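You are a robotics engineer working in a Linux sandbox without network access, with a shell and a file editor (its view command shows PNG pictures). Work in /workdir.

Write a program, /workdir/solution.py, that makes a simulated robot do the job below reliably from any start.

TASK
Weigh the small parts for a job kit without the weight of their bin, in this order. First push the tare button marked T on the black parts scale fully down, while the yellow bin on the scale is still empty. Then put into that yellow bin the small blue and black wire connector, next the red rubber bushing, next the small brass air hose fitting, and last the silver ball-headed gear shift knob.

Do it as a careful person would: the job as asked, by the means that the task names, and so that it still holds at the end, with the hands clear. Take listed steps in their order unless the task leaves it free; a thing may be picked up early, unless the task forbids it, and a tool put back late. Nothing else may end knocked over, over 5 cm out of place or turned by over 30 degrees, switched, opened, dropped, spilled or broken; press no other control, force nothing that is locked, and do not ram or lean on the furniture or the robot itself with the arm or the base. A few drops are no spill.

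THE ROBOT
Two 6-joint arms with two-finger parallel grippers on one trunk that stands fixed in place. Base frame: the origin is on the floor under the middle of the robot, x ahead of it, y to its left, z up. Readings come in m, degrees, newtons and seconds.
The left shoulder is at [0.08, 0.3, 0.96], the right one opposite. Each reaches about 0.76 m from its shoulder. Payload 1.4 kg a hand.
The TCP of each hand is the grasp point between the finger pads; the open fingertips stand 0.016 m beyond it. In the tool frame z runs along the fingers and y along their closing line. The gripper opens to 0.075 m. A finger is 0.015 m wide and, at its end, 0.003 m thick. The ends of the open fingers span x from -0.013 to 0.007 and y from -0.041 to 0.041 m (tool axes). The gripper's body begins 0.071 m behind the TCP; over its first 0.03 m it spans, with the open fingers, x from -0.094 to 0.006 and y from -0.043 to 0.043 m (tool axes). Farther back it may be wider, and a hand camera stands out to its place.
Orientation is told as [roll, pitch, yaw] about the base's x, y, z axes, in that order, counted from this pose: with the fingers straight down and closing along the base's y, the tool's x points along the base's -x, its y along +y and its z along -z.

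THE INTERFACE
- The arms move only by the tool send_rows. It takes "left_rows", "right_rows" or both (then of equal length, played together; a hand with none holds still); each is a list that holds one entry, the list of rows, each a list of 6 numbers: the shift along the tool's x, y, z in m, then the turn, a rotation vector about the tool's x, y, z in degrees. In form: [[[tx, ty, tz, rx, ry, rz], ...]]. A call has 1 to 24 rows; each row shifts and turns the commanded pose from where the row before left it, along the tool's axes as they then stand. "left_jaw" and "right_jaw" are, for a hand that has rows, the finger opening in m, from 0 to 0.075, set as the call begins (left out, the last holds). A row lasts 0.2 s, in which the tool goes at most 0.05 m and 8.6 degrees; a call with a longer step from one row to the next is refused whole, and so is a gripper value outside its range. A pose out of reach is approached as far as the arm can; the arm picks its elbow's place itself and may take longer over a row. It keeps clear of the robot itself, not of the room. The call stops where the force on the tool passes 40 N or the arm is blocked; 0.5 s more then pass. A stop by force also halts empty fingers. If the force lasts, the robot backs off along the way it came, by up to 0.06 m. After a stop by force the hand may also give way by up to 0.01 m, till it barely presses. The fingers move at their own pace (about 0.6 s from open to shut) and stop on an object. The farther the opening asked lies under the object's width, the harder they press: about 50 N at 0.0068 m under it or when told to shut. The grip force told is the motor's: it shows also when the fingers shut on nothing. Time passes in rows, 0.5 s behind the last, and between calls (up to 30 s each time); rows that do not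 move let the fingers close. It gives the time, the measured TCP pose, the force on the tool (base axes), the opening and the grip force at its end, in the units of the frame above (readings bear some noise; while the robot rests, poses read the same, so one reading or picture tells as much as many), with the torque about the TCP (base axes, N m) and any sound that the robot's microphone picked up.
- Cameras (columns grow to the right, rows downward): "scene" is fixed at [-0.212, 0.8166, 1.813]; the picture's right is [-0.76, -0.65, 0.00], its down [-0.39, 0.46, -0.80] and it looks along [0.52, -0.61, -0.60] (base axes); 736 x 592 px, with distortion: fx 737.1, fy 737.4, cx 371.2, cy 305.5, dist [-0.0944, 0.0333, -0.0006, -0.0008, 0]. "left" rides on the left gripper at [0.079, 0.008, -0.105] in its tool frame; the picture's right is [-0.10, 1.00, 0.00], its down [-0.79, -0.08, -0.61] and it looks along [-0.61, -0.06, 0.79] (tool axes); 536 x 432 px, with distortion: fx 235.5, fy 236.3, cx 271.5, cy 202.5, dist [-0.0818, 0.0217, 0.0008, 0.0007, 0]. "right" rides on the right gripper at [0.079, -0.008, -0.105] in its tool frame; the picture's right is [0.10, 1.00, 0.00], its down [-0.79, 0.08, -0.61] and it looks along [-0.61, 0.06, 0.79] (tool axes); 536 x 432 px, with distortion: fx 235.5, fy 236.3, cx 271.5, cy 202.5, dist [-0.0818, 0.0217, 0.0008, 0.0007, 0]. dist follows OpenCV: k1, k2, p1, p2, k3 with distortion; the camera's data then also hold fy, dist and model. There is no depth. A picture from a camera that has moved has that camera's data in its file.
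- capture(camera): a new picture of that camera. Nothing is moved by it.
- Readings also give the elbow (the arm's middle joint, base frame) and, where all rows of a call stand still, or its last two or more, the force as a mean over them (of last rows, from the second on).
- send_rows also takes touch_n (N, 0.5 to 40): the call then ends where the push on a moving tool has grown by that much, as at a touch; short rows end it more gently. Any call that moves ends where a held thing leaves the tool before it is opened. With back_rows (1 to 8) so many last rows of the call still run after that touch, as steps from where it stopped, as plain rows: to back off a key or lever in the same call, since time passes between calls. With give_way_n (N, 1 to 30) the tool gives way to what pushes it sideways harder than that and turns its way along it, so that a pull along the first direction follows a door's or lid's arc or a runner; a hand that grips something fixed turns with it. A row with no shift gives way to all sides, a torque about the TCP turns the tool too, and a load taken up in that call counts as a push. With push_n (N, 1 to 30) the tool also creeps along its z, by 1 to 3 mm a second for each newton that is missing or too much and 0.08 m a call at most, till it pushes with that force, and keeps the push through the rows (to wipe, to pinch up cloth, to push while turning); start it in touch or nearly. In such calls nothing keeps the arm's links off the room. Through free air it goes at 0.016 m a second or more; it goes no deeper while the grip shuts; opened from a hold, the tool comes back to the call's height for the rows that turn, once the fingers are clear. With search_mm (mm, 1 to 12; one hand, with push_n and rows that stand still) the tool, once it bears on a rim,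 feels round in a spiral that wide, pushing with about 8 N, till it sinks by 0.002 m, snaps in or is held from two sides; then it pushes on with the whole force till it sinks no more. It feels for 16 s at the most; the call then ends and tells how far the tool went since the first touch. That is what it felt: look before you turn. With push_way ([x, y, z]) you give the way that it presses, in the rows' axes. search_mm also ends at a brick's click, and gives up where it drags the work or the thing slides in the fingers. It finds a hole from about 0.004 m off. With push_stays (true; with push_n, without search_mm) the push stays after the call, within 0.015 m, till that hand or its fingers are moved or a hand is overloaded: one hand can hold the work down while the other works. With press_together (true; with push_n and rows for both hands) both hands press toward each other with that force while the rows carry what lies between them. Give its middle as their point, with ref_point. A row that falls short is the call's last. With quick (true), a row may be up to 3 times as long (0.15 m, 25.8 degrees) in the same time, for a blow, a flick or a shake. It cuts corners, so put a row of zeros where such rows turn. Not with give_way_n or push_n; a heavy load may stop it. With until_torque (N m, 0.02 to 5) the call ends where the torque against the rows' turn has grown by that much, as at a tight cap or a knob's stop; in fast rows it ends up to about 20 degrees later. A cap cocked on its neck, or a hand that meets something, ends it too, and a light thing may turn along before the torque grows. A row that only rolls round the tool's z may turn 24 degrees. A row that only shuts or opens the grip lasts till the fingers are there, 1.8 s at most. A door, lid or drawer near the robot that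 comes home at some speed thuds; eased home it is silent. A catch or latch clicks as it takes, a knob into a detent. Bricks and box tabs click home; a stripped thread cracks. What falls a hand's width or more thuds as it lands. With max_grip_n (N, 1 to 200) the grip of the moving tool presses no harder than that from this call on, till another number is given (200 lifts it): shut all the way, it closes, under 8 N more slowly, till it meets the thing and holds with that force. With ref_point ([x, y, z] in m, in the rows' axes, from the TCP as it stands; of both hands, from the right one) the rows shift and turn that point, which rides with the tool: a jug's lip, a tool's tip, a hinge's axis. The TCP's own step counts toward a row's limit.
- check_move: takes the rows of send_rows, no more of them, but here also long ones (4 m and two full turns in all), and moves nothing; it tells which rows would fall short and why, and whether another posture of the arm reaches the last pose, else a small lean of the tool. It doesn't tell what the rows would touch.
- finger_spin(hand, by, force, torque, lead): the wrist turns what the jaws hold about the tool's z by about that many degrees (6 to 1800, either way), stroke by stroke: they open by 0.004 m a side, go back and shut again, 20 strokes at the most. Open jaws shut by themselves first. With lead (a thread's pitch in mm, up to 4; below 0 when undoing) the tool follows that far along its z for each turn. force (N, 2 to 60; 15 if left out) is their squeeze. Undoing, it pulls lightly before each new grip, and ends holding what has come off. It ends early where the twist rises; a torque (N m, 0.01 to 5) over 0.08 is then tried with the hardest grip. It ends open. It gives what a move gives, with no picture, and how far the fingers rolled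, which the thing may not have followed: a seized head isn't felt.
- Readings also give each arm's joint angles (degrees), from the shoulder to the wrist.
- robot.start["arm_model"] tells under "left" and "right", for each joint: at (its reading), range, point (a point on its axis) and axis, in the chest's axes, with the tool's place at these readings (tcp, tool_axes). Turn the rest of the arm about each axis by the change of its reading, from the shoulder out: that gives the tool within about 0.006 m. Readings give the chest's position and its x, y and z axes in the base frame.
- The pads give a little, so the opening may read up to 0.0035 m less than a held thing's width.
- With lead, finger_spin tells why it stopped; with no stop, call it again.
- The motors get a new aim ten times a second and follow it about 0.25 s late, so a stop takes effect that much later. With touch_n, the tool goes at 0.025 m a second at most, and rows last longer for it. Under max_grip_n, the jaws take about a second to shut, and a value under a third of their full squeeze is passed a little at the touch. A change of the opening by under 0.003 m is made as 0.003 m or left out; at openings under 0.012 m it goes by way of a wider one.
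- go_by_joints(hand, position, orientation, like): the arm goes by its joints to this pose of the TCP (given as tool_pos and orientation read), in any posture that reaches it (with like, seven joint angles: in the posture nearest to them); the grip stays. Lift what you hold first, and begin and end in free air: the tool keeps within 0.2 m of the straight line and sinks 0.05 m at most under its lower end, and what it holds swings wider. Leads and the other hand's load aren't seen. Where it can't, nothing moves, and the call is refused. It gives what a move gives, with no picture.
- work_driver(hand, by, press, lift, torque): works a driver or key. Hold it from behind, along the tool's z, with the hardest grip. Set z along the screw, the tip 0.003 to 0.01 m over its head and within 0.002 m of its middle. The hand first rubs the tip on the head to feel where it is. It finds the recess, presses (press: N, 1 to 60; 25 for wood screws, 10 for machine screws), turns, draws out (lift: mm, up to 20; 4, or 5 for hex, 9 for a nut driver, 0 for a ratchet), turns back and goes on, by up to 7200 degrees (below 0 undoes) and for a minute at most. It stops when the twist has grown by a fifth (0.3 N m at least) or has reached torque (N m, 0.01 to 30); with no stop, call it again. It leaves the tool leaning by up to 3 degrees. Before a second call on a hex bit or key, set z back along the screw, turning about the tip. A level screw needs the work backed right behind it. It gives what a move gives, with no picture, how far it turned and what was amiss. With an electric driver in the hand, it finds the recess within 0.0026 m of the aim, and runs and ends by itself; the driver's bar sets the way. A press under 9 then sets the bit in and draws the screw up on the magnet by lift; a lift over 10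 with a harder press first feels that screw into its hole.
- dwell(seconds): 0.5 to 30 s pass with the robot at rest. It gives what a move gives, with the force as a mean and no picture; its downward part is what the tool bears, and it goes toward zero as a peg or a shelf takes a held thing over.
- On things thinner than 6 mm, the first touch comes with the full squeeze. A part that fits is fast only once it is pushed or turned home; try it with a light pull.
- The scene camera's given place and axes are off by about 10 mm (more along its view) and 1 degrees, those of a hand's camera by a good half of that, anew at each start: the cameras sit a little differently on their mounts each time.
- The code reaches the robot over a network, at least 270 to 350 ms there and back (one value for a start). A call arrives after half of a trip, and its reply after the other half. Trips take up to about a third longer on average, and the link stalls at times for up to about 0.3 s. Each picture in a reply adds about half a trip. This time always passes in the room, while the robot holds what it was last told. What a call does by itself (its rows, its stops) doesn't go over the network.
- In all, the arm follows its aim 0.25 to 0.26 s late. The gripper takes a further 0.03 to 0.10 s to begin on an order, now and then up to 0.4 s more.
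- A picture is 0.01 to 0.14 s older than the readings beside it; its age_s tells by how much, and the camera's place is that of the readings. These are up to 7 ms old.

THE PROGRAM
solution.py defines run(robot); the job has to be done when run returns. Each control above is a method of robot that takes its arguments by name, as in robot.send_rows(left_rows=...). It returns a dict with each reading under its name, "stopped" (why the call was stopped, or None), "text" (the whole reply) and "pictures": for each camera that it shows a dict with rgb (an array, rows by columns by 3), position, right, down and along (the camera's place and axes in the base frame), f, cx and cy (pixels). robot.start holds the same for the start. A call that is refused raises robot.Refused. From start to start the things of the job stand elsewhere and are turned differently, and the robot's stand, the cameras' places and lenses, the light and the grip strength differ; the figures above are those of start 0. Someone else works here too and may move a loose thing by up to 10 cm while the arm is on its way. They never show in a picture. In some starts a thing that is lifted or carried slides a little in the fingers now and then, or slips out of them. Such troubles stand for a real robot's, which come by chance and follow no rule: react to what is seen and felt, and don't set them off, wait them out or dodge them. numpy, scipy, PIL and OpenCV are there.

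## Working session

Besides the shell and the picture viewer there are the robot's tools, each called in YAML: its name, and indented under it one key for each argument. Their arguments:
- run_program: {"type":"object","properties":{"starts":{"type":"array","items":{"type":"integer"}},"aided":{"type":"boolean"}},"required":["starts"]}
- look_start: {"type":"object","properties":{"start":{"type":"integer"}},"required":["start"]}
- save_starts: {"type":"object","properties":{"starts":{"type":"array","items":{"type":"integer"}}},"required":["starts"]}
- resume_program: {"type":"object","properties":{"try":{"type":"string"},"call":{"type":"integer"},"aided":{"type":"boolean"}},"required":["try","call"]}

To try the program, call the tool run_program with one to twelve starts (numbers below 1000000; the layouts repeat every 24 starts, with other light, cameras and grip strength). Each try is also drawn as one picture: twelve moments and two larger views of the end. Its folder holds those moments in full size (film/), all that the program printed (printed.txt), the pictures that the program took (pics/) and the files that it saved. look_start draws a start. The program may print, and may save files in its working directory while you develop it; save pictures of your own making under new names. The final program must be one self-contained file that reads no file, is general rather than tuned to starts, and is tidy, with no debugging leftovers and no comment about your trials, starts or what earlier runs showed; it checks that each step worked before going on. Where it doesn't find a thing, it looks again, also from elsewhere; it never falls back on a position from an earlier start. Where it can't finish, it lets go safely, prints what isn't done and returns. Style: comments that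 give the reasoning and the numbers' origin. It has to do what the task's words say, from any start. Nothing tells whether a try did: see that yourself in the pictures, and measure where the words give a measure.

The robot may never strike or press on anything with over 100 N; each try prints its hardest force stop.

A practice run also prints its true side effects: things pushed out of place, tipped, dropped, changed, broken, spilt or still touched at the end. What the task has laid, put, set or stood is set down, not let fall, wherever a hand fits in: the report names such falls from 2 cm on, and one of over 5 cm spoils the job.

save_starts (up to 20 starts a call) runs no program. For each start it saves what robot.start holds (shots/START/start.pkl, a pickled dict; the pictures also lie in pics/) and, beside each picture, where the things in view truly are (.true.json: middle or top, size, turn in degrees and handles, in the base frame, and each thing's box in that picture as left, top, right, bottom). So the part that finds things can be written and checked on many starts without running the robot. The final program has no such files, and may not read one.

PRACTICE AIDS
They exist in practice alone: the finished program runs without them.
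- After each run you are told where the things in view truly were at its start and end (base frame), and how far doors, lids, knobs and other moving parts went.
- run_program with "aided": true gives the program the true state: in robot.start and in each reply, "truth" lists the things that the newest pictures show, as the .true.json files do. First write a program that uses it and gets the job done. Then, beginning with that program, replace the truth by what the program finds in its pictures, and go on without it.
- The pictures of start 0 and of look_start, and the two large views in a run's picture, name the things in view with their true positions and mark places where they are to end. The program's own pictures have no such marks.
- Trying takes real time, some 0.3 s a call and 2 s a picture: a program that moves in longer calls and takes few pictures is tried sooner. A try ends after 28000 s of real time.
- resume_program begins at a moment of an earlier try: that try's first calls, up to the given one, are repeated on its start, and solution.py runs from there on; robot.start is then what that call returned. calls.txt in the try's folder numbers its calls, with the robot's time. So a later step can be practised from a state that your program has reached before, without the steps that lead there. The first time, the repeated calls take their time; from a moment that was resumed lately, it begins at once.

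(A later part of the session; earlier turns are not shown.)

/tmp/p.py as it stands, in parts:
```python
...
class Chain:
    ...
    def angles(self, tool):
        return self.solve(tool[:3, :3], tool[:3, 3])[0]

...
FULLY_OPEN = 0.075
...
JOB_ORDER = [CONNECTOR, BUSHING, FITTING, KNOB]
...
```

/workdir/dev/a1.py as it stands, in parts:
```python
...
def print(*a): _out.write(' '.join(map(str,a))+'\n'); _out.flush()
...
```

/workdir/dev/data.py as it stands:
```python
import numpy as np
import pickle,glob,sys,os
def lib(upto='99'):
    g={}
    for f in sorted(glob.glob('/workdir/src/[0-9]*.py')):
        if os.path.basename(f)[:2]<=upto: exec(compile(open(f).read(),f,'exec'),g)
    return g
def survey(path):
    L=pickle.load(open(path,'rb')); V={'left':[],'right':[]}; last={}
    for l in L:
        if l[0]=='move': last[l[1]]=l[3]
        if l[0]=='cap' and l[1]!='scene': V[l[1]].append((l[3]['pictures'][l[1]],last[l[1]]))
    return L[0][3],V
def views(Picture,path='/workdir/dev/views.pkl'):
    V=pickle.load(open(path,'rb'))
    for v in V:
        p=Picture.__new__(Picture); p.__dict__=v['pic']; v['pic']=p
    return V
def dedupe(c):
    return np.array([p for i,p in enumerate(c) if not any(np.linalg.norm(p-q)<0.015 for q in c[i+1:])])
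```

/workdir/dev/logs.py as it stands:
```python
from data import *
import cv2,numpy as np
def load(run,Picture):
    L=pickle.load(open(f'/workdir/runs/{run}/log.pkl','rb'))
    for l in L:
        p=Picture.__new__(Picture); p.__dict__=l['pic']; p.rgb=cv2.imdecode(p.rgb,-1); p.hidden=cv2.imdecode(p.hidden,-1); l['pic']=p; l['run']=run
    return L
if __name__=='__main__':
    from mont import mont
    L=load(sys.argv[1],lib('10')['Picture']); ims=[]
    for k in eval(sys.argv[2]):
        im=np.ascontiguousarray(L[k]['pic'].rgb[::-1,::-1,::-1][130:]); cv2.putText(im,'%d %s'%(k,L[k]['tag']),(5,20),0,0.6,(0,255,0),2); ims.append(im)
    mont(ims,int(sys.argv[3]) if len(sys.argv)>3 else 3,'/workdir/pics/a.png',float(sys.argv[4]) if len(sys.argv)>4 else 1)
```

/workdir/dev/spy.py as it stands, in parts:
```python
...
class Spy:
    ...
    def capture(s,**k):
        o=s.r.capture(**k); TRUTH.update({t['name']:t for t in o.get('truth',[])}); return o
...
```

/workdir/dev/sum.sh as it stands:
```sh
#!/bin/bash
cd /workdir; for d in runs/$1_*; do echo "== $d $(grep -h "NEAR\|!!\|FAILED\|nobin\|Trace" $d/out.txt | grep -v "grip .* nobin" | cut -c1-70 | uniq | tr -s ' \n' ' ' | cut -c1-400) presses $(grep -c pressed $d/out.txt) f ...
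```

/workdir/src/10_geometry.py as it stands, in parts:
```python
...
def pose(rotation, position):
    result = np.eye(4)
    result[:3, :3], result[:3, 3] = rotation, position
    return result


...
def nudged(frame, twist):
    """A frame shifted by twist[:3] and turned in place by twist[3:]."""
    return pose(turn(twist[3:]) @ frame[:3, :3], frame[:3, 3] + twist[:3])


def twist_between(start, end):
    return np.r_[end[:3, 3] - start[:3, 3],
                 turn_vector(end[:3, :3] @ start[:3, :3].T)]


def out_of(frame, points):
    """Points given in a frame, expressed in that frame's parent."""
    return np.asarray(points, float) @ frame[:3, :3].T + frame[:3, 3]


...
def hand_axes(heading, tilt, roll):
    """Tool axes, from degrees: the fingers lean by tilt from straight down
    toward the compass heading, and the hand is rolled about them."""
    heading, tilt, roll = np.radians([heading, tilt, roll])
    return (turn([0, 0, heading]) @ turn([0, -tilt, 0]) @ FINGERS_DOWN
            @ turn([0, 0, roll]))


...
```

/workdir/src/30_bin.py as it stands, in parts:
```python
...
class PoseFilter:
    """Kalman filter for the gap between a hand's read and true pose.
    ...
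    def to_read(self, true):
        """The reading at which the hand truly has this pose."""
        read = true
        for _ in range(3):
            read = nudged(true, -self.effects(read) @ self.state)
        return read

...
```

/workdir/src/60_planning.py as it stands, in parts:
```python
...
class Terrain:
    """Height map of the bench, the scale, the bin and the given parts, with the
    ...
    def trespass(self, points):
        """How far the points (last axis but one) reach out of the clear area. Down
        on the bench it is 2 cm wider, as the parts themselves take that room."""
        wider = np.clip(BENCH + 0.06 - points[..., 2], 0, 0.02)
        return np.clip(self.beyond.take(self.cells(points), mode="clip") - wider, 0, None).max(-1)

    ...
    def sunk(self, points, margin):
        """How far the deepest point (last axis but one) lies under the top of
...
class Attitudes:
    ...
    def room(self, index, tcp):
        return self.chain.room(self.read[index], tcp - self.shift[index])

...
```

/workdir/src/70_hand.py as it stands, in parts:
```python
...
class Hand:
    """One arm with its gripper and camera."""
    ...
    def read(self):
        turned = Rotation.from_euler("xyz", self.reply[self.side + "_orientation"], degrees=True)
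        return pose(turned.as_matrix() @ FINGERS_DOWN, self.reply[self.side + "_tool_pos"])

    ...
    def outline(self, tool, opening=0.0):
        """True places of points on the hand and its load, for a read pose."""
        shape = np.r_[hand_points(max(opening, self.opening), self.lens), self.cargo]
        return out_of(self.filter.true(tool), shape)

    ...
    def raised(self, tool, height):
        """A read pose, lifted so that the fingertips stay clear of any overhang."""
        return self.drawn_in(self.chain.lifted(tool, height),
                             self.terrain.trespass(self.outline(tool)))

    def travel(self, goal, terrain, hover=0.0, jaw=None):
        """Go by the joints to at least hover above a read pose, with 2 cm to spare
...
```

run_program:
  starts: [61,62,63,66,74,76,80,88]
  aided: true

```text
start 61: the program ran to its end; ended at 288 s after 122 calls; force stops 0; side effects: none; picture: runs/016_start61/film.png
truly, at the start (base frame, m): parts scale tare button middle [0.494, -0.015, 0.949], slid to -0.0 (shut 0.0, open 0.002); wire connector middle [0.586, -0.102, 0.947], turned 12.0 degrees; parts bin middle [0.598, 0.04, 0.986], turned 180.0 degrees; sway bar bushing middle [0.562, -0.175, 0.943], turned -119.0 degrees; air fitting middle [0.479, 0.372, 0.949], turned -74.0 degrees; shift knob middle [0.6, 0.218, 0.947], turned 64.0 degrees; onboard air compressor middle [0.67, -0.312, 0.984], turned -170.0 degrees; wheel cleaner bottle middle [0.577, 0.513, 1.042], turned -120.0 degrees; parts scale middle [0.58, 0.04, 0.939], turned -90.0 degrees; shop vacuum switch middle [0.582, 0.025, 0.677], turned to -0.0 degrees (shut 0.0, open 50.0); vacuum floor nozzle middle [0.694, 0.218, 0.673], turned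 -90.0 degrees
truly, at the end (base frame, m): parts scale tare button middle [0.494, -0.015, 0.949], slid to -0.0 (shut 0.0, open 0.002); wire connector middle [0.609, 0.003, 0.968], turned 1.0 degrees; parts bin middle [0.598, 0.04, 0.985], turned -180.0 degrees; sway bar bushing middle [0.613, 0.054, 0.964], turned -98.0 degrees; air fitting middle [0.613, -0.029, 0.97], turned -103.0 degrees; shift knob middle [0.598, 0.081, 0.968], turned 38.0 degrees; onboard air compressor middle [0.67, -0.312, 0.984], turned -170.0 degrees; wheel cleaner bottle middle [0.577, 0.513, 1.042], turned -120.0 degrees; parts scale middle [0.58, 0.04, 0.939], turned -90.0 degrees; bench grinder switch middle [0.759, 0.315, 0.961], turned to -0.0 degrees (shut 0.0, open 50.0); sunglasses middle [0.745, -0.16, 0.95], turned -180.0 degrees; race number card middle [0.653, 0.008, 0.93], its own corners [[0.539, -0.044, 0.931], [0.735, -0.086, 0.93], [0.766, 0.06, 0.93], [0.571, 0.103, 0.93]], 100% lying open; compressor bracket middle [0.689, -0.594, 0.974], turned -165.0 degrees; bench grinder stone middle [0.845, 0.18, 1.045], turned to 0.0 degrees (shut 0.0, open 360.0)
truly, parts that move: parts scale tare button slides from 0 (shut) to 2 (open) mm: -0 at the start, -0 to 2 on the way, -0 at the end; shop vacuum switch turns from 0 (shut) to 50 (open) degrees: -0 at the start, -0 to -0 on the way, -0 at the end; bench grinder switch turns from 0 (shut) to 50 (open) degrees: -0 at the start, -0 to -0 on the way, -0 at the end; bench grinder stone turns from 0 (shut) to 360 (open) degrees: 0 at the start, 0 to 0 on the way, 0 at the end; bench grinder wire wheel turns from 0 (shut) to 360 (open) degrees: 0 at the start, 0 to 0 on the way, 0 at the end; bench vise jaw slides from 0 (shut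) to 90 (open) mm: 30 at the start, 30 to 30 on the way, 30 at the end; bench vise screw handle turns from -1800 (shut) to 3600 (open) degrees: -0 at the start, -0 to -0 on the way, -0 at the end

start 62: the program ran to its end; ended at 299 s after 125 calls; force stops 0; side effects: none; picture: runs/016_start62/film.png
truly, at the start (base frame, m): parts scale tare button middle [0.494, -0.115, 0.949], slid to -0.0 (shut 0.0, open 0.002); wire connector middle [0.54, -0.215, 0.947], turned 116.0 degrees; parts bin middle [0.598, -0.06, 0.986], turned 180.0 degrees; sway bar bushing middle [0.626, -0.245, 0.943], turned 23.0 degrees; air fitting middle [0.586, 0.171, 0.949], turned 147.0 degrees; shift knob middle [0.509, 0.096, 0.947], turned 87.0 degrees; wheel cleaner bottle middle [0.577, 0.413, 1.042], turned -120.0 degrees; parts scale middle [0.58, -0.06, 0.939], turned -90.0 degrees; onboard air compressor middle [0.67, -0.412, 0.984], turned -170.0 degrees; bench vise screw handle middle [0.411, 0.67, 0.94], turned to -0.0 degrees (shut -1800.0, open 3600.0); race number card middle [0.653, -0.092, 0.93], its own corners [[0.539, -0.144, 0.931], [0.735, -0.186, 0.93], [0.766, -0.04, 0.93], [0.571, 0.002, 0.93]], 100% lying open; shop vacuum switch middle [0.582, -0.075, 0.677], turned to -0.0 degrees (shut 0.0, open 50.0); bench vise jaw middle [0.5, 0.67, 1.014], slid to 0.03 (shut 0.0, open 0.09); sunglasses middle [0.745, -0.26, 0.95], turned -180.0 degrees
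truly, at the end (base frame, m): parts scale tare button middle [0.494, -0.115, 0.949], slid to -0.0 (shut 0.0, open 0.002); wire connector middle [0.615, -0.106, 0.968], turned 124.0 degrees; parts bin middle [0.598, -0.06, 0.985], turned 180.0 degrees; sway bar bushing middle [0.601, -0.043, 0.964], turned 57.0 degrees; air fitting middle [0.638, 0.018, 0.97], turned 66.0 degrees; shift knob middle [0.599, 0.0, 0.965], turned 145.0 degrees; wheel cleaner bottle middle [0.577, 0.413, 1.042], turned -120.0 degrees; onboard air compressor middle [0.67, -0.412, 0.984], turned -170.0 degrees; parts scale middle [0.58, -0.06, 0.939], turned -90.0 degrees; race number card middle [0.653, -0.092, 0.93], its own corners [[0.539, -0.144, 0.931], [0.735, -0.186, 0.93], [0.766, -0.04, 0.93], [0.571, 0.002, 0.93]], 100% lying open; sunglasses middle [0.745, -0.26, 0.95], turned -180.0 degrees; bench grinder switch middle [0.759, 0.215, 0.961], turned to -0.0 degrees (shut 0.0, open 50.0); bench vise jaw middle [0.5, 0.67, 1.014], slid to 0.03 (shut 0.0, open 0.09); bench vise screw handle middle [0.411, 0.67, 0.94], turned to -0.0 degrees (shut -1800.0, open 3600.0); bench grinder wire wheel middle [0.845, 0.35, 1.045], turned to 0.0 degrees (shut 0.0, open 360.0)
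truly, parts that move: parts scale tare button slides from 0 (shut) to 2 (open) mm: -0 at the start, -0 to 2 on the way, -0 at the end; bench vise screw handle turns from -1800 (shut) to 3600 (open) degrees: -0 at the start, -0 to -0 on the way, -0 at the end; shop vacuum switch turns from 0 (shut) to 50 (open) degrees: -0 at the start, -0 to -0 on the way, -0 at the end; bench vise jaw slides from 0 (shut) to 90 (open) mm: 30 at the start, 30 to 30 on the way, 30 at the end; bench grinder switch turns from 0 (shut) to 50 (open) degrees: -0 at the start, -0 to -0 on the way, -0 at the end; bench grinder wire wheel turns from 0 (shut) to 360 (open) degrees: 0 at the start, 0 to 0 on the way, 0 at the end; bench grinder stone turns from 0 (shut) to 360 (open) degrees: 0 at the start, 0 to 0 on the way, 0 at the end

start 63: the program ran to its end; ended at 286 s after 120 calls; force stops 0; side effects: none; picture: runs/016_start63/film.png
truly, at the start (base frame, m): parts scale tare button middle [0.494, -0.015, 0.949], slid to -0.0 (shut 0.0, open 0.002); wire connector middle [0.539, -0.183, 0.947], turned 71.0 degrees; parts bin middle [0.598, 0.04, 0.986], turned 180.0 degrees; sway bar bushing middle [0.595, -0.151, 0.943], turned -117.0 degrees; air fitting middle [0.532, 0.365, 0.949], turned -108.0 degrees; shift knob middle [0.498, 0.194, 0.947], turned -173.0 degrees; onboard air compressor middle [0.67, -0.312, 0.984], turned -170.0 degrees; wheel cleaner bottle middle [0.577, 0.513, 1.042], turned -120.0 degrees; parts scale middle [0.58, 0.04, 0.939], turned -90.0 degrees; shop vacuum switch middle [0.582, 0.025, 0.677], turned to -0.0 degrees (shut 0.0, open 50.0); vacuum floor nozzle middle [0.694, 0.218, 0.673], turned -90.0 degrees
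truly, at the end (base frame, m): parts scale tare button middle [0.494, -0.015, 0.949], slid to -0.0 (shut 0.0, open 0.002); wire connector middle [0.604, -0.007, 0.968], turned 47.0 degrees; parts bin middle [0.598, 0.04, 0.985], turned 180.0 degrees; sway bar bushing middle [0.605, 0.066, 0.964], turned -95.0 degrees; air fitting middle [0.57, 0.015, 0.97], turned -159.0 degrees; shift knob middle [0.609, 0.097, 0.968], turned 161.0 degrees; onboard air compressor middle [0.67, -0.312, 0.984], turned -170.0 degrees; wheel cleaner bottle middle [0.577, 0.513, 1.042], turned -120.0 degrees; parts scale middle [0.58, 0.04, 0.939], turned -90.0 degrees; bench grinder switch middle [0.759, 0.315, 0.961], turned to -0.0 degrees (shut 0.0, open 50.0); sunglasses middle [0.745, -0.16, 0.95], turned -180.0 degrees; race number card middle [0.653, 0.008, 0.93], its own corners [[0.539, -0.044, 0.931], [0.735, -0.086, 0.93], [0.766, 0.06, 0.93], [0.571, 0.103, 0.93]], 100% lying open; compressor bracket middle [0.689, -0.594, 0.974], turned -165.0 degrees; bench grinder stone middle [0.845, 0.18, 1.045], turned to 0.0 degrees (shut 0.0, open 360.0)
truly, parts that move: parts scale tare button slides from 0 (shut) to 2 (open) mm: -0 at the start, -0 to 2 on the way, -0 at the end; shop vacuum switch turns from 0 (shut) to 50 (open) degrees: -0 at the start, -0 to -0 on the way, -0 at the end; bench grinder switch turns from 0 (shut) to 50 (open) degrees: -0 at the start, -0 to -0 on the way, -0 at the end; bench grinder stone turns from 0 (shut) to 360 (open) degrees: 0 at the start, 0 to 0 on the way, 0 at the end; bench grinder wire wheel turns from 0 (shut) to 360 (open) degrees: 0 at the start, 0 to 0 on the way, 0 at the end; bench vise jaw slides from 0 (shut) to 90 (open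) mm: 30 at the start, 30 to 30 on the way, 30 at the end

start 66: the program ran to its end; ended at 328 s after 131 calls; force stops 0; side effects: none; picture: runs/016_start66/film.png
truly, at the start (base frame, m): parts scale tare button middle [0.444, -0.065, 0.949], slid to -0.0 (shut 0.0, open 0.002); wire connector middle [0.497, -0.236, 0.947], turned 82.0 degrees; parts bin middle [0.548, -0.01, 0.986], turned 180.0 degrees; sway bar bushing middle [0.578, -0.184, 0.943], turned 180.0 degrees; air fitting middle [0.587, 0.283, 0.949], turned -45.0 degrees; shift knob middle [0.585, 0.131, 0.947], turned 102.0 degrees; wheel cleaner bottle middle [0.527, 0.463, 1.042], turned -120.0 degrees; onboard air compressor middle [0.62, -0.362, 0.984], turned -170.0 degrees; parts scale middle [0.53, -0.01, 0.939], turned -90.0 degrees; race number card middle [0.603, -0.042, 0.93], its own corners [[0.489, -0.094, 0.931], [0.685, -0.136, 0.93], [0.716, 0.01, 0.93], [0.521, 0.053, 0.93]], 100% lying open; sunglasses middle [0.695, -0.21, 0.95], turned -180.0 degrees; bench grinder switch middle [0.709, 0.265, 0.961], turned to -0.0 degrees (shut 0.0, open 50.0); shop vacuum switch middle [0.532, -0.025, 0.677], turned to -0.0 degrees (shut 0.0, open 50.0); vacuum floor nozzle middle [0.644, 0.168, 0.673], turned -90.0 degrees
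truly, at the end (base frame, m): parts scale tare button middle [0.444, -0.065, 0.949], slid to -0.0 (shut 0.0, open 0.002); wire connector middle [0.558, -0.058, 0.968], turned 127.0 degrees; parts bin middle [0.548, -0.01, 0.985], turned -180.0 degrees; sway bar bushing middle [0.563, -0.002, 0.964], turned -159.0 degrees; air fitting middle [0.563, 0.041, 0.97], turned -138.0 degrees; shift knob middle [0.514, 0.019, 0.968], turned 97.0 degrees; wheel cleaner bottle middle [0.527, 0.463, 1.042], turned -120.0 degrees; onboard air compressor middle [0.62, -0.362, 0.984], turned -170.0 degrees; bench grinder switch middle [0.709, 0.265, 0.961], turned to -0.0 degrees (shut 0.0, open 50.0); sunglasses middle [0.695, -0.21, 0.95], turned -180.0 degrees; parts scale middle [0.53, -0.01, 0.939], turned -90.0 degrees; race number card middle [0.603, -0.042, 0.93], its own corners [[0.489, -0.094, 0.931], [0.685, -0.136, 0.93], [0.716, 0.01, 0.93], [0.521, 0.053, 0.93]], 100% lying open; bench grinder wire wheel middle [0.795, 0.4, 1.045], turned to 0.0 degrees (shut 0.0, open 360.0); bench grinder stone middle [0.795, 0.13, 1.045], turned to 0.0 degrees (shut 0.0, open 360.0); compressor bracket middle [0.639, -0.644, 0.974], turned -165.0 degrees
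truly, parts that move: parts scale tare button slides from 0 (shut) to 2 (open) mm: -0 at the start, -0 to 2 on the way, -0 at the end; bench grinder switch turns from 0 (shut) to 50 (open) degrees: -0 at the start, -0 to -0 on the way, -0 at the end; shop vacuum switch turns from 0 (shut) to 50 (open) degrees: -0 at the start, -0 to -0 on the way, -0 at the end; bench grinder wire wheel turns from 0 (shut) to 360 (open) degrees: 0 at the start, 0 to 0 on the way, 0 at the end; bench grinder stone turns from 0 (shut) to 360 (open) degrees: 0 at the start, 0 to 0 on the way, 0 at the end; bench vise jaw slides from 0 (shut) to 90 (open) mm: 30 at the start, 30 to 30 on the way, 30 at the end

start 74: the program ran to its end; ended at 304 s after 134 calls; force stops 0; side effects: none; picture: runs/016_start74/film.png
truly, at the start (base frame, m): parts scale tare button middle [0.544, -0.015, 0.949], slid to -0.0 (shut 0.0, open 0.002); wire connector middle [0.599, -0.203, 0.947], turned 169.0 degrees; parts bin middle [0.648, 0.04, 0.986], turned 180.0 degrees; sway bar bushing middle [0.562, -0.117, 0.943], turned -106.0 degrees; air fitting middle [0.63, 0.209, 0.949], turned 134.0 degrees; shift knob middle [0.558, 0.198, 0.947], turned 69.0 degrees; onboard air compressor middle [0.72, -0.312, 0.984], turned -170.0 degrees; wheel cleaner bottle middle [0.627, 0.513, 1.042], turned -120.0 degrees; parts scale middle [0.63, 0.04, 0.939], turned -90.0 degrees; vacuum floor nozzle middle [0.744, 0.218, 0.673], turned -90.0 degrees; shop vacuum switch middle [0.632, 0.025, 0.677], turned to -0.0 degrees (shut 0.0, open 50.0); bench grinder switch middle [0.809, 0.315, 0.961], turned to -0.0 degrees (shut 0.0, open 50.0); race number card middle [0.703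, 0.008, 0.93], its own corners [[0.589, -0.044, 0.931], [0.785, -0.086, 0.93], [0.816, 0.06, 0.93], [0.621, 0.103, 0.93]], 100% lying open; sunglasses middle [0.795, -0.16, 0.95], turned -180.0 degrees
truly, at the end (base frame, m): parts scale tare button middle [0.544, -0.015, 0.949], slid to -0.0 (shut 0.0, open 0.002); wire connector middle [0.655, 0.007, 0.968], turned 174.0 degrees; parts bin middle [0.647, 0.04, 0.985], turned 180.0 degrees; sway bar bushing middle [0.665, 0.032, 0.964], turned -79.0 degrees; air fitting middle [0.668, 0.059, 0.97], turned 116.0 degrees; shift knob middle [0.652, 0.08, 0.968], turned -148.0 degrees; onboard air compressor middle [0.72, -0.312, 0.984], turned -170.0 degrees; wheel cleaner bottle middle [0.627, 0.513, 1.042], turned -120.0 degrees; parts scale middle [0.63, 0.04, 0.939], turned -90.0 degrees; bench grinder switch middle [0.809, 0.315, 0.961], turned to -0.0 degrees (shut 0.0, open 50.0); sunglasses middle [0.795, -0.16, 0.95], turned -180.0 degrees
truly, parts that move: parts scale tare button slides from 0 (shut) to 2 (open) mm: -0 at the start, -0 to 2 on the way, -0 at the end; shop vacuum switch turns from 0 (shut) to 50 (open) degrees: -0 at the start, -0 to -0 on the way, -0 at the end; bench grinder switch turns from 0 (shut) to 50 (open) degrees: -0 at the start, -0 to -0 on the way, -0 at the end; bench grinder stone turns from 0 (shut) to 360 (open) degrees: 0 at the start, 0 to 0 on the way, 0 at the end; bench grinder wire wheel turns from 0 (shut) to 360 (open) degrees: 0 at the start, 0 to 0 on the way, 0 at the end

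start 76: the program ran to its end; ended at 274 s after 120 calls; force stops 0; side effects: none; picture: runs/016_start76/film.png
truly, at the start (base frame, m): parts scale tare button middle [0.494, -0.065, 0.949], slid to -0.0 (shut 0.0, open 0.002); wire connector middle [0.498, -0.209, 0.947], turned 112.0 degrees; parts bin middle [0.598, -0.01, 0.986], turned 180.0 degrees; sway bar bushing middle [0.57, -0.223, 0.943], turned -150.0 degrees; air fitting middle [0.603, 0.263, 0.949], turned -17.0 degrees; shift knob middle [0.552, 0.138, 0.947], turned -170.0 degrees; wheel cleaner bottle middle [0.577, 0.463, 1.042], turned -120.0 degrees; onboard air compressor middle [0.67, -0.362, 0.984], turned -170.0 degrees; parts scale middle [0.58, -0.01, 0.939], turned -90.0 degrees; race number card middle [0.653, -0.042, 0.93], its own corners [[0.539, -0.094, 0.931], [0.735, -0.136, 0.93], [0.766, 0.01, 0.93], [0.571, 0.053, 0.93]], 100% lying open; shop vacuum switch middle [0.582, -0.025, 0.677], turned to -0.0 degrees (shut 0.0, open 50.0)
truly, at the end (base frame, m): parts scale tare button middle [0.494, -0.065, 0.949], slid to -0.0 (shut 0.0, open 0.002); wire connector middle [0.619, -0.057, 0.968], turned 112.0 degrees; parts bin middle [0.598, -0.01, 0.985], turned -180.0 degrees; sway bar bushing middle [0.604, 0.009, 0.964], turned -138.0 degrees; air fitting middle [0.608, 0.067, 0.97], turned -88.0 degrees; shift knob middle [0.606, 0.049, 0.965], turned 148.0 degrees; wheel cleaner bottle middle [0.577, 0.463, 1.042], turned -120.0 degrees; onboard air compressor middle [0.67, -0.362, 0.984], turned -170.0 degrees; parts scale middle [0.58, -0.01, 0.939], turned -90.0 degrees; bench grinder switch middle [0.759, 0.265, 0.961], turned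 to -0.0 degrees (shut 0.0, open 50.0); sunglasses middle [0.745, -0.21, 0.95], turned -180.0 degrees; race number card middle [0.653, -0.042, 0.93], its own corners [[0.539, -0.094, 0.931], [0.735, -0.136, 0.93], [0.766, 0.01, 0.93], [0.571, 0.053, 0.93]], 100% lying open; bench grinder wire wheel middle [0.845, 0.4, 1.045], turned to 0.0 degrees (shut 0.0, open 360.0)
truly, parts that move: parts scale tare button slides from 0 (shut) to 2 (open) mm: -0 at the start, -0 to 2 on the way, -0 at the end; shop vacuum switch turns from 0 (shut) to 50 (open) degrees: -0 at the start, -0 to -0 on the way, -0 at the end; bench grinder switch turns from 0 (shut) to 50 (open) degrees: -0 at the start, -0 to -0 on the way, -0 at the end; bench grinder wire wheel turns from 0 (shut) to 360 (open) degrees: 0 at the start, 0 to 0 on the way, 0 at the end; bench vise jaw slides from 0 (shut) to 90 (open) mm: 30 at the start, 30 to 30 on the way, 30 at the end; bench grinder stone turns from 0 (shut) to 360 (open) degrees: 0 at the start, 0 to 0 on the way, 0 at the end

start 80: the program ran to its end; ended at 285 s after 120 calls; force stops 0; side effects: none; picture: runs/016_start80/film.png
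truly, at the start (base frame, m): parts scale tare button middle [0.544, -0.015, 0.949], slid to -0.0 (shut 0.0, open 0.002); wire connector middle [0.555, -0.191, 0.947], turned 172.0 degrees; parts bin middle [0.648, 0.04, 0.986], turned 180.0 degrees; sway bar bushing middle [0.657, -0.19, 0.943], turned -54.0 degrees; air fitting middle [0.652, 0.342, 0.949], turned 43.0 degrees; shift knob middle [0.638, 0.183, 0.947], turned 46.0 degrees; onboard air compressor middle [0.72, -0.312, 0.984], turned -170.0 degrees; wheel cleaner bottle middle [0.627, 0.513, 1.042], turned -120.0 degrees; parts scale middle [0.63, 0.04, 0.939], turned -90.0 degrees; vacuum floor nozzle middle [0.744, 0.218, 0.673], turned -90.0 degrees; shop vacuum switch middle [0.632, 0.025, 0.677], turned to -0.0 degrees (shut 0.0, open 50.0); bench grinder switch middle [0.809, 0.315, 0.961], turned to -0.0 degrees (shut 0.0, open 50.0); race number card middle [0.703, 0.008, 0.93], its own corners [[0.589, -0.044, 0.931], [0.785, -0.086, 0.93], [0.816, 0.06, 0.93], [0.621, 0.103, 0.93]], 100% lying open; sunglasses middle [0.795, -0.16, 0.95], turned -180.0 degrees
truly, at the end (base frame, m): parts scale tare button middle [0.544, -0.015, 0.949], slid to -0.0 (shut 0.0, open 0.002); wire connector middle [0.643, 0.012, 0.968], turned -178.0 degrees; parts bin middle [0.648, 0.038, 0.985], turned -180.0 degrees; sway bar bushing middle [0.665, 0.052, 0.965], turned -23.0 degrees; air fitting middle [0.689, 0.095, 0.97], turned -21.0 degrees; shift knob middle [0.642, 0.093, 0.965], turned 164.0 degrees; onboard air compressor middle [0.72, -0.312, 0.984], turned -170.0 degrees; wheel cleaner bottle middle [0.627, 0.513, 1.042], turned -120.0 degrees; parts scale middle [0.63, 0.04, 0.939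], turned -90.0 degrees; bench grinder switch middle [0.809, 0.315, 0.961], turned to -0.0 degrees (shut 0.0, open 50.0); sunglasses middle [0.795, -0.16, 0.95], turned -180.0 degrees; race number card middle [0.703, 0.008, 0.93], its own corners [[0.589, -0.044, 0.931], [0.785, -0.086, 0.93], [0.816, 0.06, 0.93], [0.621, 0.103, 0.93]], 100% lying open
truly, parts that move: parts scale tare button slides from 0 (shut) to 2 (open) mm: -0 at the start, -0 to 2 on the way, -0 at the end; shop vacuum switch turns from 0 (shut) to 50 (open) degrees: -0 at the start, -0 to -0 on the way, -0 at the end; bench grinder switch turns from 0 (shut) to 50 (open) degrees: -0 at the start, -0 to -0 on the way, -0 at the end; bench grinder stone turns from 0 (shut) to 360 (open) degrees: 0 at the start, 0 to 0 on the way, 0 at the end; bench grinder wire wheel turns from 0 (shut) to 360 (open) degrees: 0 at the start, 0 to 0 on the way, 0 at the end

start 88: the program ran to its end; ended at 382 s after 159 calls; force stops 0; side effects: shift knob was let fall 2 cm into its place; picture: runs/016_start88/film.png
truly, at the start (base frame, m): parts scale tare button middle [0.544, -0.115, 0.949], slid to -0.0 (shut 0.0, open 0.002); wire connector middle [0.548, -0.188, 0.947], turned 79.0 degrees; parts bin middle [0.648, -0.06, 0.986], turned 180.0 degrees; sway bar bushing middle [0.581, -0.26, 0.943], turned -4.0 degrees; air fitting middle [0.621, 0.214, 0.949], turned -32.0 degrees; shift knob middle [0.697, 0.096, 0.947], turned -79.0 degrees; wheel cleaner bottle middle [0.627, 0.413, 1.042], turned -120.0 degrees; onboard air compressor middle [0.72, -0.412, 0.984], turned -170.0 degrees; parts scale middle [0.63, -0.06, 0.939], turned -90.0 degrees; race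 number card middle [0.703, -0.092, 0.93], its own corners [[0.589, -0.144, 0.931], [0.785, -0.186, 0.93], [0.816, -0.04, 0.93], [0.621, 0.003, 0.93]], 100% lying open; shop vacuum switch middle [0.632, -0.075, 0.677], turned to -0.0 degrees (shut 0.0, open 50.0); sunglasses middle [0.795, -0.26, 0.95], turned -180.0 degrees; bench grinder switch middle [0.809, 0.215, 0.961], turned to -0.0 degrees (shut 0.0, open 50.0); vacuum floor nozzle middle [0.744, 0.118, 0.673], turned -90.0 degrees
truly, at the end (base frame, m): parts scale tare button middle [0.544, -0.115, 0.949], slid to -0.0 (shut 0.0, open 0.002); wire connector middle [0.627, -0.104, 0.968], turned 53.0 degrees; parts bin middle [0.614, -0.053, 0.986], turned -175.0 degrees; sway bar bushing middle [0.631, -0.029, 0.965], turned 31.0 degrees; air fitting middle [0.641, 0.027, 0.97], turned -94.0 degrees; shift knob middle [0.601, -0.003, 0.966], turned -162.0 degrees; wheel cleaner bottle middle [0.627, 0.413, 1.042], turned -120.0 degrees; onboard air compressor middle [0.72, -0.412, 0.984], turned -170.0 degrees; parts scale middle [0.63, -0.06, 0.939], turned -90.0 degrees; race number card middle [0.703, -0.092, 0.93], its own corners [[0.589, -0.144, 0.931], [0.785, -0.186, 0.93], [0.816, -0.04, 0.93], [0.621, 0.003, 0.93]], 100% lying open; sunglasses middle [0.795, -0.26, 0.95], turned -180.0 degrees; bench grinder switch middle [0.809, 0.215, 0.961], turned to -0.0 degrees (shut 0.0, open 50.0)
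truly, parts that move: parts scale tare button slides from 0 (shut) to 2 (open) mm: -0 at the start, -0 to 2 on the way, -0 at the end; shop vacuum switch turns from 0 (shut) to 50 (open) degrees: -0 at the start, -0 to -0 on the way, -0 at the end; bench grinder switch turns from 0 (shut) to 50 (open) degrees: -0 at the start, -0 to -0 on the way, -0 at the end; bench vise jaw slides from 0 (shut) to 90 (open) mm: 30 at the start, 30 to 30 on the way, 30 at the end; bench vise screw handle turns from -1800 (shut) to 3600 (open) degrees: -0 at the start, -0 to -0 on the way, -0 at the end; bench grinder stone turns from 0 (shut) to 360 (open) degrees: 0 at the start, 0 to 0 on the way, 0 at the end; bench grinder wire wheel turns from 0 (shut) to 360 (open) degrees: 0 at the start, 0 to 0 on the way, 0 at the end
```

```bash
cd /workdir; dev/sum.sh 016; cd dev; cat > b4.py <<'E'
from data import *; globals().update(lib('10'))
from logs import load
last=None
for i,q in enumerate(load(sys.argv[1],Picture)):
    b=q['truth'].get('parts bin'); c=(b['centre'][:2],b['yaw']%360)
    if c!=last: print(i,q['tag'],c)
    last=c
E
python b4.py 016_start88; grep -v "match\|panel" ../runs/016_start88/out.txt | sed -n '/LOCATE air/,$p' | cut -c1-120
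```

```text
== runs/016_start61  presses 1 falls 10 8 13 14  END 287.4 bin [0.598, 0.04, 0.985] -180.0
== runs/016_start62  presses 1 falls 9 6 10 19  END 298.9 bin [0.598, -0.06, 0.985] 180.0
== runs/016_start63  presses 1 falls 12 7 9 17  END 286.0 bin [0.598, 0.04, 0.985] 180.0
== runs/016_start66  !! 85 stopped in row 1 (right hand): the held thing left the tool; GRIP FAILED stopped in row 1 (right hand): the held thing left the t  presses 1 falls 7 4 10 13  END 327.7 bin [0.548, -0.01, 0.985] -180.0
== runs/016_start74  NEAR compr 11 GRIP FAILED the jaws shut on nothing NEAR compr 11  presses 1 falls 22 9 10 16  END 304.0 bin [0.647, 0.04, 0.985] 180.0
== runs/016_start76  presses 1 falls 8 7 10 20  END 273.7 bin [0.598, -0.01, 0.985] -180.0
== runs/016_start80  NEAR compr 14  presses 1 falls 18 22 10 21  END 285.3 bin [0.648, 0.038, 0.985] -180.0
== runs/016_start88  look 22 left look_from fitting nobin NEAR rest 0 NEAR rest 4 NEAR rest 10 NEAR rest 5  presses 1 falls 10 9 13 22  END 382.3 bin [0.614, -0.053, 0.986] -175.0
0 seek  ([0.648, -0.06], 180.0)
22 look_from fitting ([0.614, -0.054], 185.0)
38 look_from knob ([0.614, -0.053], 185.0)
LOCATE air fitting clock 159.4
   look 18 left look_from fitting 
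  seek air fitting [-24, 273, 1] yaw -88 tilt 0 pic 18 truth [-27, 274, 1] yaw -32 tilt 0
  located [-23, 272, 1] yaw -93 tilt 0 truth [-27, 274, 1] yaw -32 tilt 0
  plan price 7.0 w11 open35 left h-4 t51 r-2 room49 cpu 6
   look 19 left grip fitting 
   aim 0.82 [0, 0, 0]
   look 20 left grip fitting 
   aim 0.85 [0, 0, 0]
   lower 0 err [-2, 0, -3] [0, 0, 0] lag [-1, 1, -7]
  gripped 0.0116 28.4
  set down left h-48 t64 r18 room8 [22, 59, 28] yaw -146 tilt 21 fall 13
   look 21 left set_down fitting 
   lower 0.0 err [0, 1, -9] [0, 1, 0] lag [0, -1, -3]
   look 22 left look_from fitting nobin
bin ([618, -51], np.float64(4.7)) [0.614, -0.054, 0.986]
   look 23 left seek fitting 
   look 24 left seek fitting 
   look 25 right seek fitting 
   look 26 right seek fitting 
  seek shift knob [96, 139, -1] yaw -81 tilt 0 pic 23 truth [96, 142, -1] yaw -79 tilt 0
   look 27 left look_from fitting 
   look 28 right look_from fitting 
   look 29 left look_from fitting 
   look 30 left look_from fitting 
   look 31 right look_from fitting 
   look 32 right look_from fitting 
   look 33 left look_from fitting 
  seek air fitting [15, 64, 22] yaw -83 tilt 0 pic 27 truth [15, 64, 22] yaw -82 tilt 0
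LOCATE shift knob clock 285.9
   look 34 left look_from knob 
  seek shift knob [95, 141, -1] yaw -79 tilt 0 pic 34 truth [96, 142, -1] yaw -79 tilt 0
  located [95, 140, -1] yaw -80 tilt 0 truth [96, 142, -1] yaw -79 tilt 0
  plan price 9.1 w32 open56 left h-4 t56 r-18 room13 cpu 2
  plan None cpu 0
   NEAR rest 0
   NEAR rest 0
   look 35 left grip knob 
   aim 0.75 [1, -1, 2]
   NEAR rest 4
   look 36 left grip knob 
   aim 0.76 [0, 0, 0]
   NEAR rest 4
   NEAR rest 4
   lower 0 err [0, -1, 1] [0, 0, 0] lag [2, 2, -7]
  gripped 0.0326 30.5
  set down left h-77 t70 r33 room16 [-7, 44, 40] yaw -170 tilt 48 fall 22
   NEAR rest 10
   NEAR rest 5
   look 37 left set_down knob 
   lower 0.0 err [1, 1, -5] [0, 1, 0] lag [4, -1, -3]
   look 38 left look_from knob 
   look 39 right look_from knob 
   look 40 left look_from knob 
   look 41 left look_from knob 
   look 42 right look_from knob 
   look 43 right look_from knob 
   look 44 left look_from knob 
  seek shift knob [-8, 46, 20] yaw -156 tilt 0 pic 38 truth [-9, 51, 18] yaw -162 tilt 76
END 382.3 bin [0.614, -0.053, 0.986] -175.0
```

```bash
cd /workdir/runs/016_start88; ls film; grep -n "" calls.txt | sed -n '84,100p' | cut -c1-260; cd ../../dev; python logs.py 016_start88 "[21,22]" 2 1.2; grep -B8 -A8 "GRIP FAILED" ../runs/016_start66/out.txt | grep -v match | cut -c1-130
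```

```text
00_0s.png
01_17s.png
02_47s.png
03_75s.png
04_94s.png
05_123s.png
06_146s.png
07_186s.png
08_226s.png
09_284s.png
10_338s.png
11_382s.png
84:84 202.9 s send_rows
85:85 203.4 s capture
86:86 205.2 s send_rows
87:87 206.3 s send_rows
88:88 208.0 s send_rows
89:89 209.6 s send_rows
90:90 211.3 s send_rows
91:91 213.0 s send_rows
92:92 215.1 s send_rows
93:93 219.3 s send_rows
94:94 219.8 s capture
95:95 225.7 s send_rows
96:96 227.5 s send_rows
97:97 227.9 s capture
98:98 230.0 s send_rows
99:99 230.5 s capture
100:100 232.6 s send_rows
  located [-51, -226, -2] yaw 83 tilt 0 truth [-51, -226, -1] yaw 82 tilt 0
  plan price 3.1 w8 open32 right h35 t36 r-5 room54 cpu 16
   look 9 right grip connector 
   aim 0.88 [0, 1, 0]
   look 10 right grip connector 
   aim 0.86 [0, 0, 0]
   lower 0 err [0, 1, 1] [0, 0, 0] lag [2, 1, 0]
   !! 85 stopped in row 1 (right hand): the held thing left the tool; the commanded pose is now the measured one []
  GRIP FAILED stopped in row 1 (right hand): the held thing left the tool; the commanded pose is now the measured one
LOCATE wire connector clock 87.7
   look 11 right look_from connector 
  seek wire connector [-55, -237, -2] yaw 97 tilt 0 pic 11 truth [-55, -237, -1] yaw 96 tilt 0
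  located [-55, -237, -2] yaw 96 tilt 0 truth [-55, -237, -1] yaw 96 tilt 0
  plan price 3.5 w8 open32 right h-17 t31 r0 room45 cpu 12
   look 12 right grip connector 
```

View /workdir/pics/a.png

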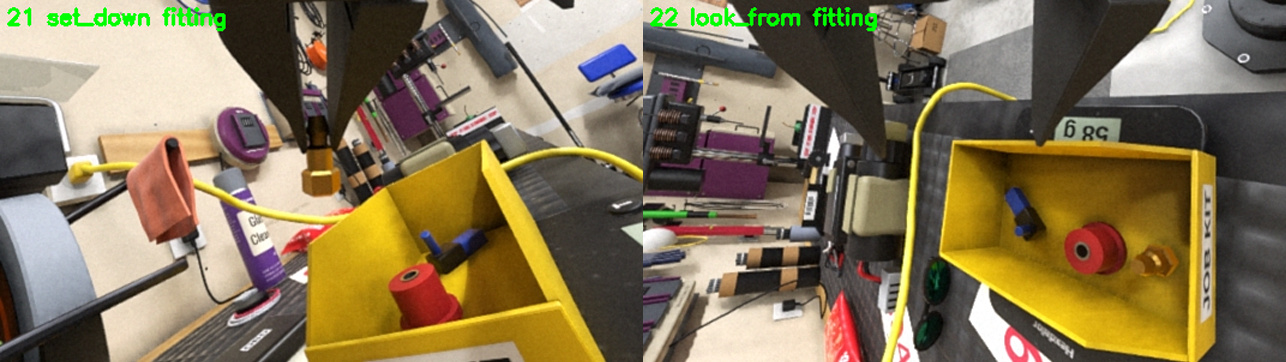

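```bash
cd /workdir; cat > solution.py <<'E'
def run(robot):
    s = robot.start
    print({k: s[k] for k in ("clock", "left_tool_pos", "left_orientation", "left_ft_force", "left_width")})
    for cam in ("left", "scene"):
        o = robot.capture(camera=cam)
        print([(t["name"], t["centre"], t.get("yaw")) for t in o["truth"] if t["name"] == "parts bin"])
E
```

```text
(no output)
```

resume_program:
  try: "016_start88"
  call: 92
  aided: true

```text
start 88: the program ran to its end; ended at 217 s after 2 calls; force stops 0; side effects: none; picture: runs/017_start88/film.png
truly, at the start (base frame, m): parts scale tare button middle [0.544, -0.115, 0.949], slid to -0.0 (shut 0.0, open 0.002); wire connector middle [0.548, -0.188, 0.947], turned 79.0 degrees; parts bin middle [0.648, -0.06, 0.986], turned 180.0 degrees; sway bar bushing middle [0.581, -0.26, 0.943], turned -4.0 degrees; air fitting middle [0.621, 0.214, 0.949], turned -32.0 degrees; shift knob middle [0.697, 0.096, 0.947], turned -79.0 degrees; wheel cleaner bottle middle [0.627, 0.413, 1.042], turned -120.0 degrees; onboard air compressor middle [0.72, -0.412, 0.984], turned -170.0 degrees; parts scale middle [0.63, -0.06, 0.939], turned -90.0 degrees; race number card middle [0.703, -0.092, 0.93], its own corners [[0.589, -0.144, 0.931], [0.785, -0.186, 0.93], [0.816, -0.04, 0.93], [0.621, 0.003, 0.93]], 100% lying open; shop vacuum switch middle [0.632, -0.075, 0.677], turned to -0.0 degrees (shut 0.0, open 50.0); sunglasses middle [0.795, -0.26, 0.95], turned -180.0 degrees; bench grinder switch middle [0.809, 0.215, 0.961], turned to -0.0 degrees (shut 0.0, open 50.0); vacuum floor nozzle middle [0.744, 0.118, 0.673], turned -90.0 degrees
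truly, at the end (base frame, m): parts scale tare button middle [0.544, -0.115, 0.949], slid to -0.0 (shut 0.0, open 0.002); wire connector middle [0.654, -0.112, 0.968], turned 48.0 degrees; parts bin middle [0.648, -0.06, 0.986], turned -180.0 degrees; sway bar bushing middle [0.666, -0.038, 0.965], turned 26.0 degrees; air fitting middle [0.661, 0.003, 0.97], turned -86.0 degrees; shift knob middle [0.697, 0.096, 0.947], turned -79.0 degrees; parts scale middle [0.63, -0.06, 0.939], turned -90.0 degrees; race number card middle [0.703, -0.092, 0.93], its own corners [[0.589, -0.144, 0.931], [0.785, -0.186, 0.93], [0.816, -0.04, 0.93], [0.621, 0.003, 0.93]], 100% lying open; code reader middle [0.854, -0.026, 0.94], turned -100.0 degrees; bench grinder stone middle [0.895, 0.08, 1.045], turned to 0.0 degrees (shut 0.0, open 360.0); bench grinder switch middle [0.809, 0.215, 0.961], turned to -0.0 degrees (shut 0.0, open 50.0); microfiber rag middle [0.932, -0.065, 1.134], its own corners [[0.979, -0.057, 1.085], [0.885, -0.06, 1.089], [0.89, -0.068, 1.077], [0.983, -0.066, 1.08]], 15% lying open; sunglasses middle [0.795, -0.26, 0.95], turned -180.0 degrees; onboard air compressor middle [0.72, -0.412, 0.984], turned -170.0 degrees; shop vacuum switch middle [0.632, -0.075, 0.677], turned to -0.0 degrees (shut 0.0, open 50.0); wheel cleaner bottle middle [0.627, 0.413, 1.042], turned -120.0 degrees
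truly, parts that move: parts scale tare button slides from 0 (shut) to 2 (open) mm: -0 at the start, -0 to 2 on the way, -0 at the end; shop vacuum switch turns from 0 (shut) to 50 (open) degrees: -0 at the start, -0 to -0 on the way, -0 at the end; bench grinder switch turns from 0 (shut) to 50 (open) degrees: -0 at the start, -0 to -0 on the way, -0 at the end; bench grinder stone turns from 0 (shut) to 360 (open) degrees: 0 at the start, 0 to 0 on the way, 0 at the end; bench grinder wire wheel turns from 0 (shut) to 360 (open) degrees: 0 at the start, 0 to 0 on the way, 0 at the end
{'clock': 215.1, 'left_tool_pos': [0.6699, 0.0037, 1.0349], 'left_orientation': [34.3, -58.3, -85.5], 'left_ft_force': [7.3, -2.3, -0.6], 'left_width': 0.0235}
[('parts bin', [0.648, -0.06, 0.986], -180.0)]
[('parts bin', [0.648, -0.06, 0.986], -180.0)]
```

```bash
cd /workdir/dev; cat > p1.py <<'E'
from data import *; globals().update(lib('70'))
from logs import load
np.set_printoptions(precision=0,suppress=True,linewidth=200)
st=pickle.load(open('../shots/0/start.pkl','rb')); L=load('016_start88',Picture); K={k.name:k for k in JOB_ORDER}
q=[q for q in pickle.load(open('../runs/016_start88/plans.pkl','rb')) if q['kind']=='air fitting'][0]; B=q['bin']
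class R:
    start=st; Refused=KeyError
h=Hand(R,'left'); h.reply=dict(st,left_width=0.0235); h.mount=L[21]['mount']; h.filter=PoseFilter(h.chain,B); h.filter.state=L[21]['state']
T=Terrain(B,[(K[n],f) for n,f in q['parts'] if n!='air fitting'],q['clear'])
rel=pose(hand_axes(-48,64,18),out_of(B,[.022,.059,.028+.006])); h.terrain=T
h.command=h.raised(h.filter.to_read(rel),0.05); print('cmd',h.command[:3,3]*1000)
def follow(path,pace=0.03,jaw=None):
    print('follow')
    for g in path:
        for s in (0.5,1):
            c=nudged(h.command,twist_between(h.command,g)*s); P=h.outline(c,jaw or 0)
            print(c[:3,3]*1000,h.chain.angles(c),'room %d'%h.chain.room(c[:3,:3],c[:3,3]),'clear0 %d clear10 %d clear20 %d'%tuple(-1000*T.sunk(P,m) for m in (0.002,0.01,0.02)),'tres %d'%(T.trespass(P)*1000))
        h.command=g
h.follow=follow; h.travel(L[22]['read'],T,jaw=FULLY_OPEN)
E
python p1.py
```

```text
cmd [ 675.   -0. 1014.]
follow
[ 674.    0. 1028.] [-23.  64.   3.  51. -21.  29.] room -11 clear0 51 clear10 40 clear20 16 tres 0
[ 673.    1. 1042.] [-23.  65.   0.  52. -21.  29.] room -14 clear0 66 clear10 51 clear20 31 tres 0
follow
[ 671.   -0. 1045.] [-23.  63.   2.  52. -21.  32.] room -12 clear0 27 clear10 22 clear20 21 tres 0
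[ 669.   -1. 1049.] [-23.  62.   3.  52. -20.  34.] room -11 clear0 29 clear10 24 clear20 21 tres 0
[ 668.   -2. 1052.] [-24.  61.   4.  52. -20.  36.] room -9 clear0 30 clear10 26 clear20 23 tres 0
[ 666.   -3. 1054.] [-24.  60.   5.  52. -20.  39.] room -8 clear0 34 clear10 27 clear20 24 tres 0
[ 665.   -4. 1056.] [-24.  60.   7.  51. -19.  41.] room -7 clear0 36 clear10 26 clear20 24 tres 0
[ 663.   -5. 1057.] [-25.  59.   8.  51. -19.  44.] room -6 clear0 31 clear10 27 clear20 25 tres 0
[ 661.   -6. 1059.] [-25.  58.   9.  51. -19.  46.] room -4 clear0 32 clear10 28 clear20 26 tres 0
[ 659.   -7. 1062.] [-25.  57.  10.  51. -19.  49.] room -3 clear0 31 clear10 29 clear20 25 tres 0
[ 657.   -8. 1063.] [-26.  56.  12.  51. -18.  51.] room -2 clear0 31 clear10 29 clear20 26 tres 0
[ 655.   -9. 1064.] [-26.  55.  13.  51. -18.  53.] room -1 clear0 34 clear10 30 clear20 26 tres 0
[ 653.  -10. 1066.] [-26.  54.  14.  51. -18.  56.] room 0 clear0 37 clear10 29 clear20 27 tres 0
[ 651.  -11. 1068.] [-27.  53.  16.  51. -18.  58.] room 1 clear0 34 clear10 31 clear20 27 tres 0
[ 649.  -13. 1069.] [-27.  53.  17.  51. -17.  61.] room 2 clear0 34 clear10 31 clear20 27 tres 0
[ 647.  -14. 1070.] [-27.  52.  18.  50. -17.  63.] room 4 clear0 33 clear10 31 clear20 27 tres 0
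[ 644.  -15. 1072.] [-27.  51.  19.  50. -17.  66.] room 5 clear0 35 clear10 31 clear20 29 tres 0
[ 642.  -16. 1075.] [-28.  50.  21.  50. -17.  68.] room 6 clear0 37 clear10 33 clear20 31 tres 0
[ 639.  -17. 1079.] [-28.  49.  22.  50. -16.  70.] room 8 clear0 39 clear10 37 clear20 35 tres 0
[ 636.  -18. 1082.] [-28.  48.  23.  50. -16.  73.] room 9 clear0 43 clear10 38 clear20 38 tres 0
[ 633.  -19. 1086.] [-29.  47.  25.  50. -16.  75.] room 10 clear0 44 clear10 42 clear20 41 tres 0
[ 630.  -20. 1090.] [-29.  46.  26.  50. -16.  78.] room 11 clear0 48 clear10 45 clear20 45 tres 0
[ 626.  -21. 1093.] [-29.  44.  27.  50. -15.  80.] room 13 clear0 50 clear10 48 clear20 48 tres 0
[ 623.  -22. 1097.] [-30.  43.  28.  50. -15.  83.] room 14 clear0 52 clear10 52 clear20 52 tres 0
[ 619.  -23. 1101.] [-30.  42.  30.  49. -15.  85.] room 15 clear0 55 clear10 55 clear20 55 tres 0
[ 616.  -24. 1104.] [-30.  41.  31.  49. -15.  88.] room 17 clear0 59 clear10 59 clear20 59 tres 0
[ 612.  -25. 1108.] [-31.  40.  32.  49. -14.  90.] room 18 clear0 63 clear10 63 clear20 63 tres 0
[ 608.  -26. 1111.] [-31.  39.  34.  49. -14.  92.] room 19 clear0 141 clear10 66 clear20 66 tres 0
[ 604.  -26. 1114.] [-31.  38.  35.  49. -14.  95.] room 20 clear0 142 clear10 70 clear20 70 tres 0
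[ 600.  -27. 1118.] [-32.  37.  36.  49. -13.  97.] room 20 clear0 144 clear10 73 clear20 73 tres 0
[ 596.  -28. 1121.] [-32.  36.  38.  49. -13. 100.] room 18 clear0 145 clear10 145 clear20 76 tres 0
[ 592.  -29. 1124.] [-32.  35.  39.  49. -13. 102.] room 15 clear0 149 clear10 148 clear20 80 tres 0
[ 588.  -30. 1127.] [-32.  34.  40.  48. -13. 105.] room 13 clear0 158 clear10 151 clear20 84 tres 0
[ 584.  -31. 1130.] [-33.  33.  41.  48. -12. 107.] room 10 clear0 161 clear10 155 clear20 154 tres 0
```

```bash
cd /workdir/dev; cat > p2.py <<'E'
from data import *; globals().update(lib('70'))
from logs import load
L=load('016_start88',Picture); q=[q for q in pickle.load(open('../runs/016_start88/plans.pkl','rb')) if q['kind']=='air fitting'][0]
src=''.join(open(f).read() for f in sorted(__import__('glob').glob('../src/[0-7]*.py')))
st=pickle.load(open('../shots/0/start.pkl','rb'))
src+=f'''
def run(robot):
    from numpy import array
    np.set_printoptions(precision=0,suppress=True,linewidth=200)
    class R:
        start=dict(robot.start,arm_model={st['arm_model']!r},pictures=robot.capture(camera='left')['pictures']); Refused=robot.Refused; send_rows=robot.send_rows; capture=robot.capture
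    R.start.setdefault('chest position',[0,0,.96])
    h=Hand(R,'left'); B={q['bin']!r}; h.mount={L[21]['mount']!r}; h.filter=PoseFilter(h.chain,B); h.filter.state={L[21]['state']!r}
    T=Terrain(B,[],{q['clear']!r}); print(h.chain.angles(h.read),h.chain.room(h.read[:3,:3],h.read[:3,3]))
    old=h.follow
    def follow(path,pace=0.03,jaw=None):
        for k in range(0,len(path),3):
            old(path[k:k+3],pace,jaw); o=robot.capture(camera='left'); robot.capture(camera='right'); P=h.outline(h.read)
            print(h.command[:3,3]*1000,h.read[:3,3]*1000,h.chain.angles(h.read),'clear',[round(-1000*T.sunk(P,m)) for m in (0.002,0.01,0.02)],[t['centre'] for t in o['truth'] if t['name']=='parts bin'])
    h.follow=follow; h.travel({L[22]['read']!r},T,jaw=FULLY_OPEN)
'''
open('../solution.py','w').write(src)
E
python p2.py; python -c "import ast;ast.parse(open('../solution.py').read())"
```

```text
(no output)
```

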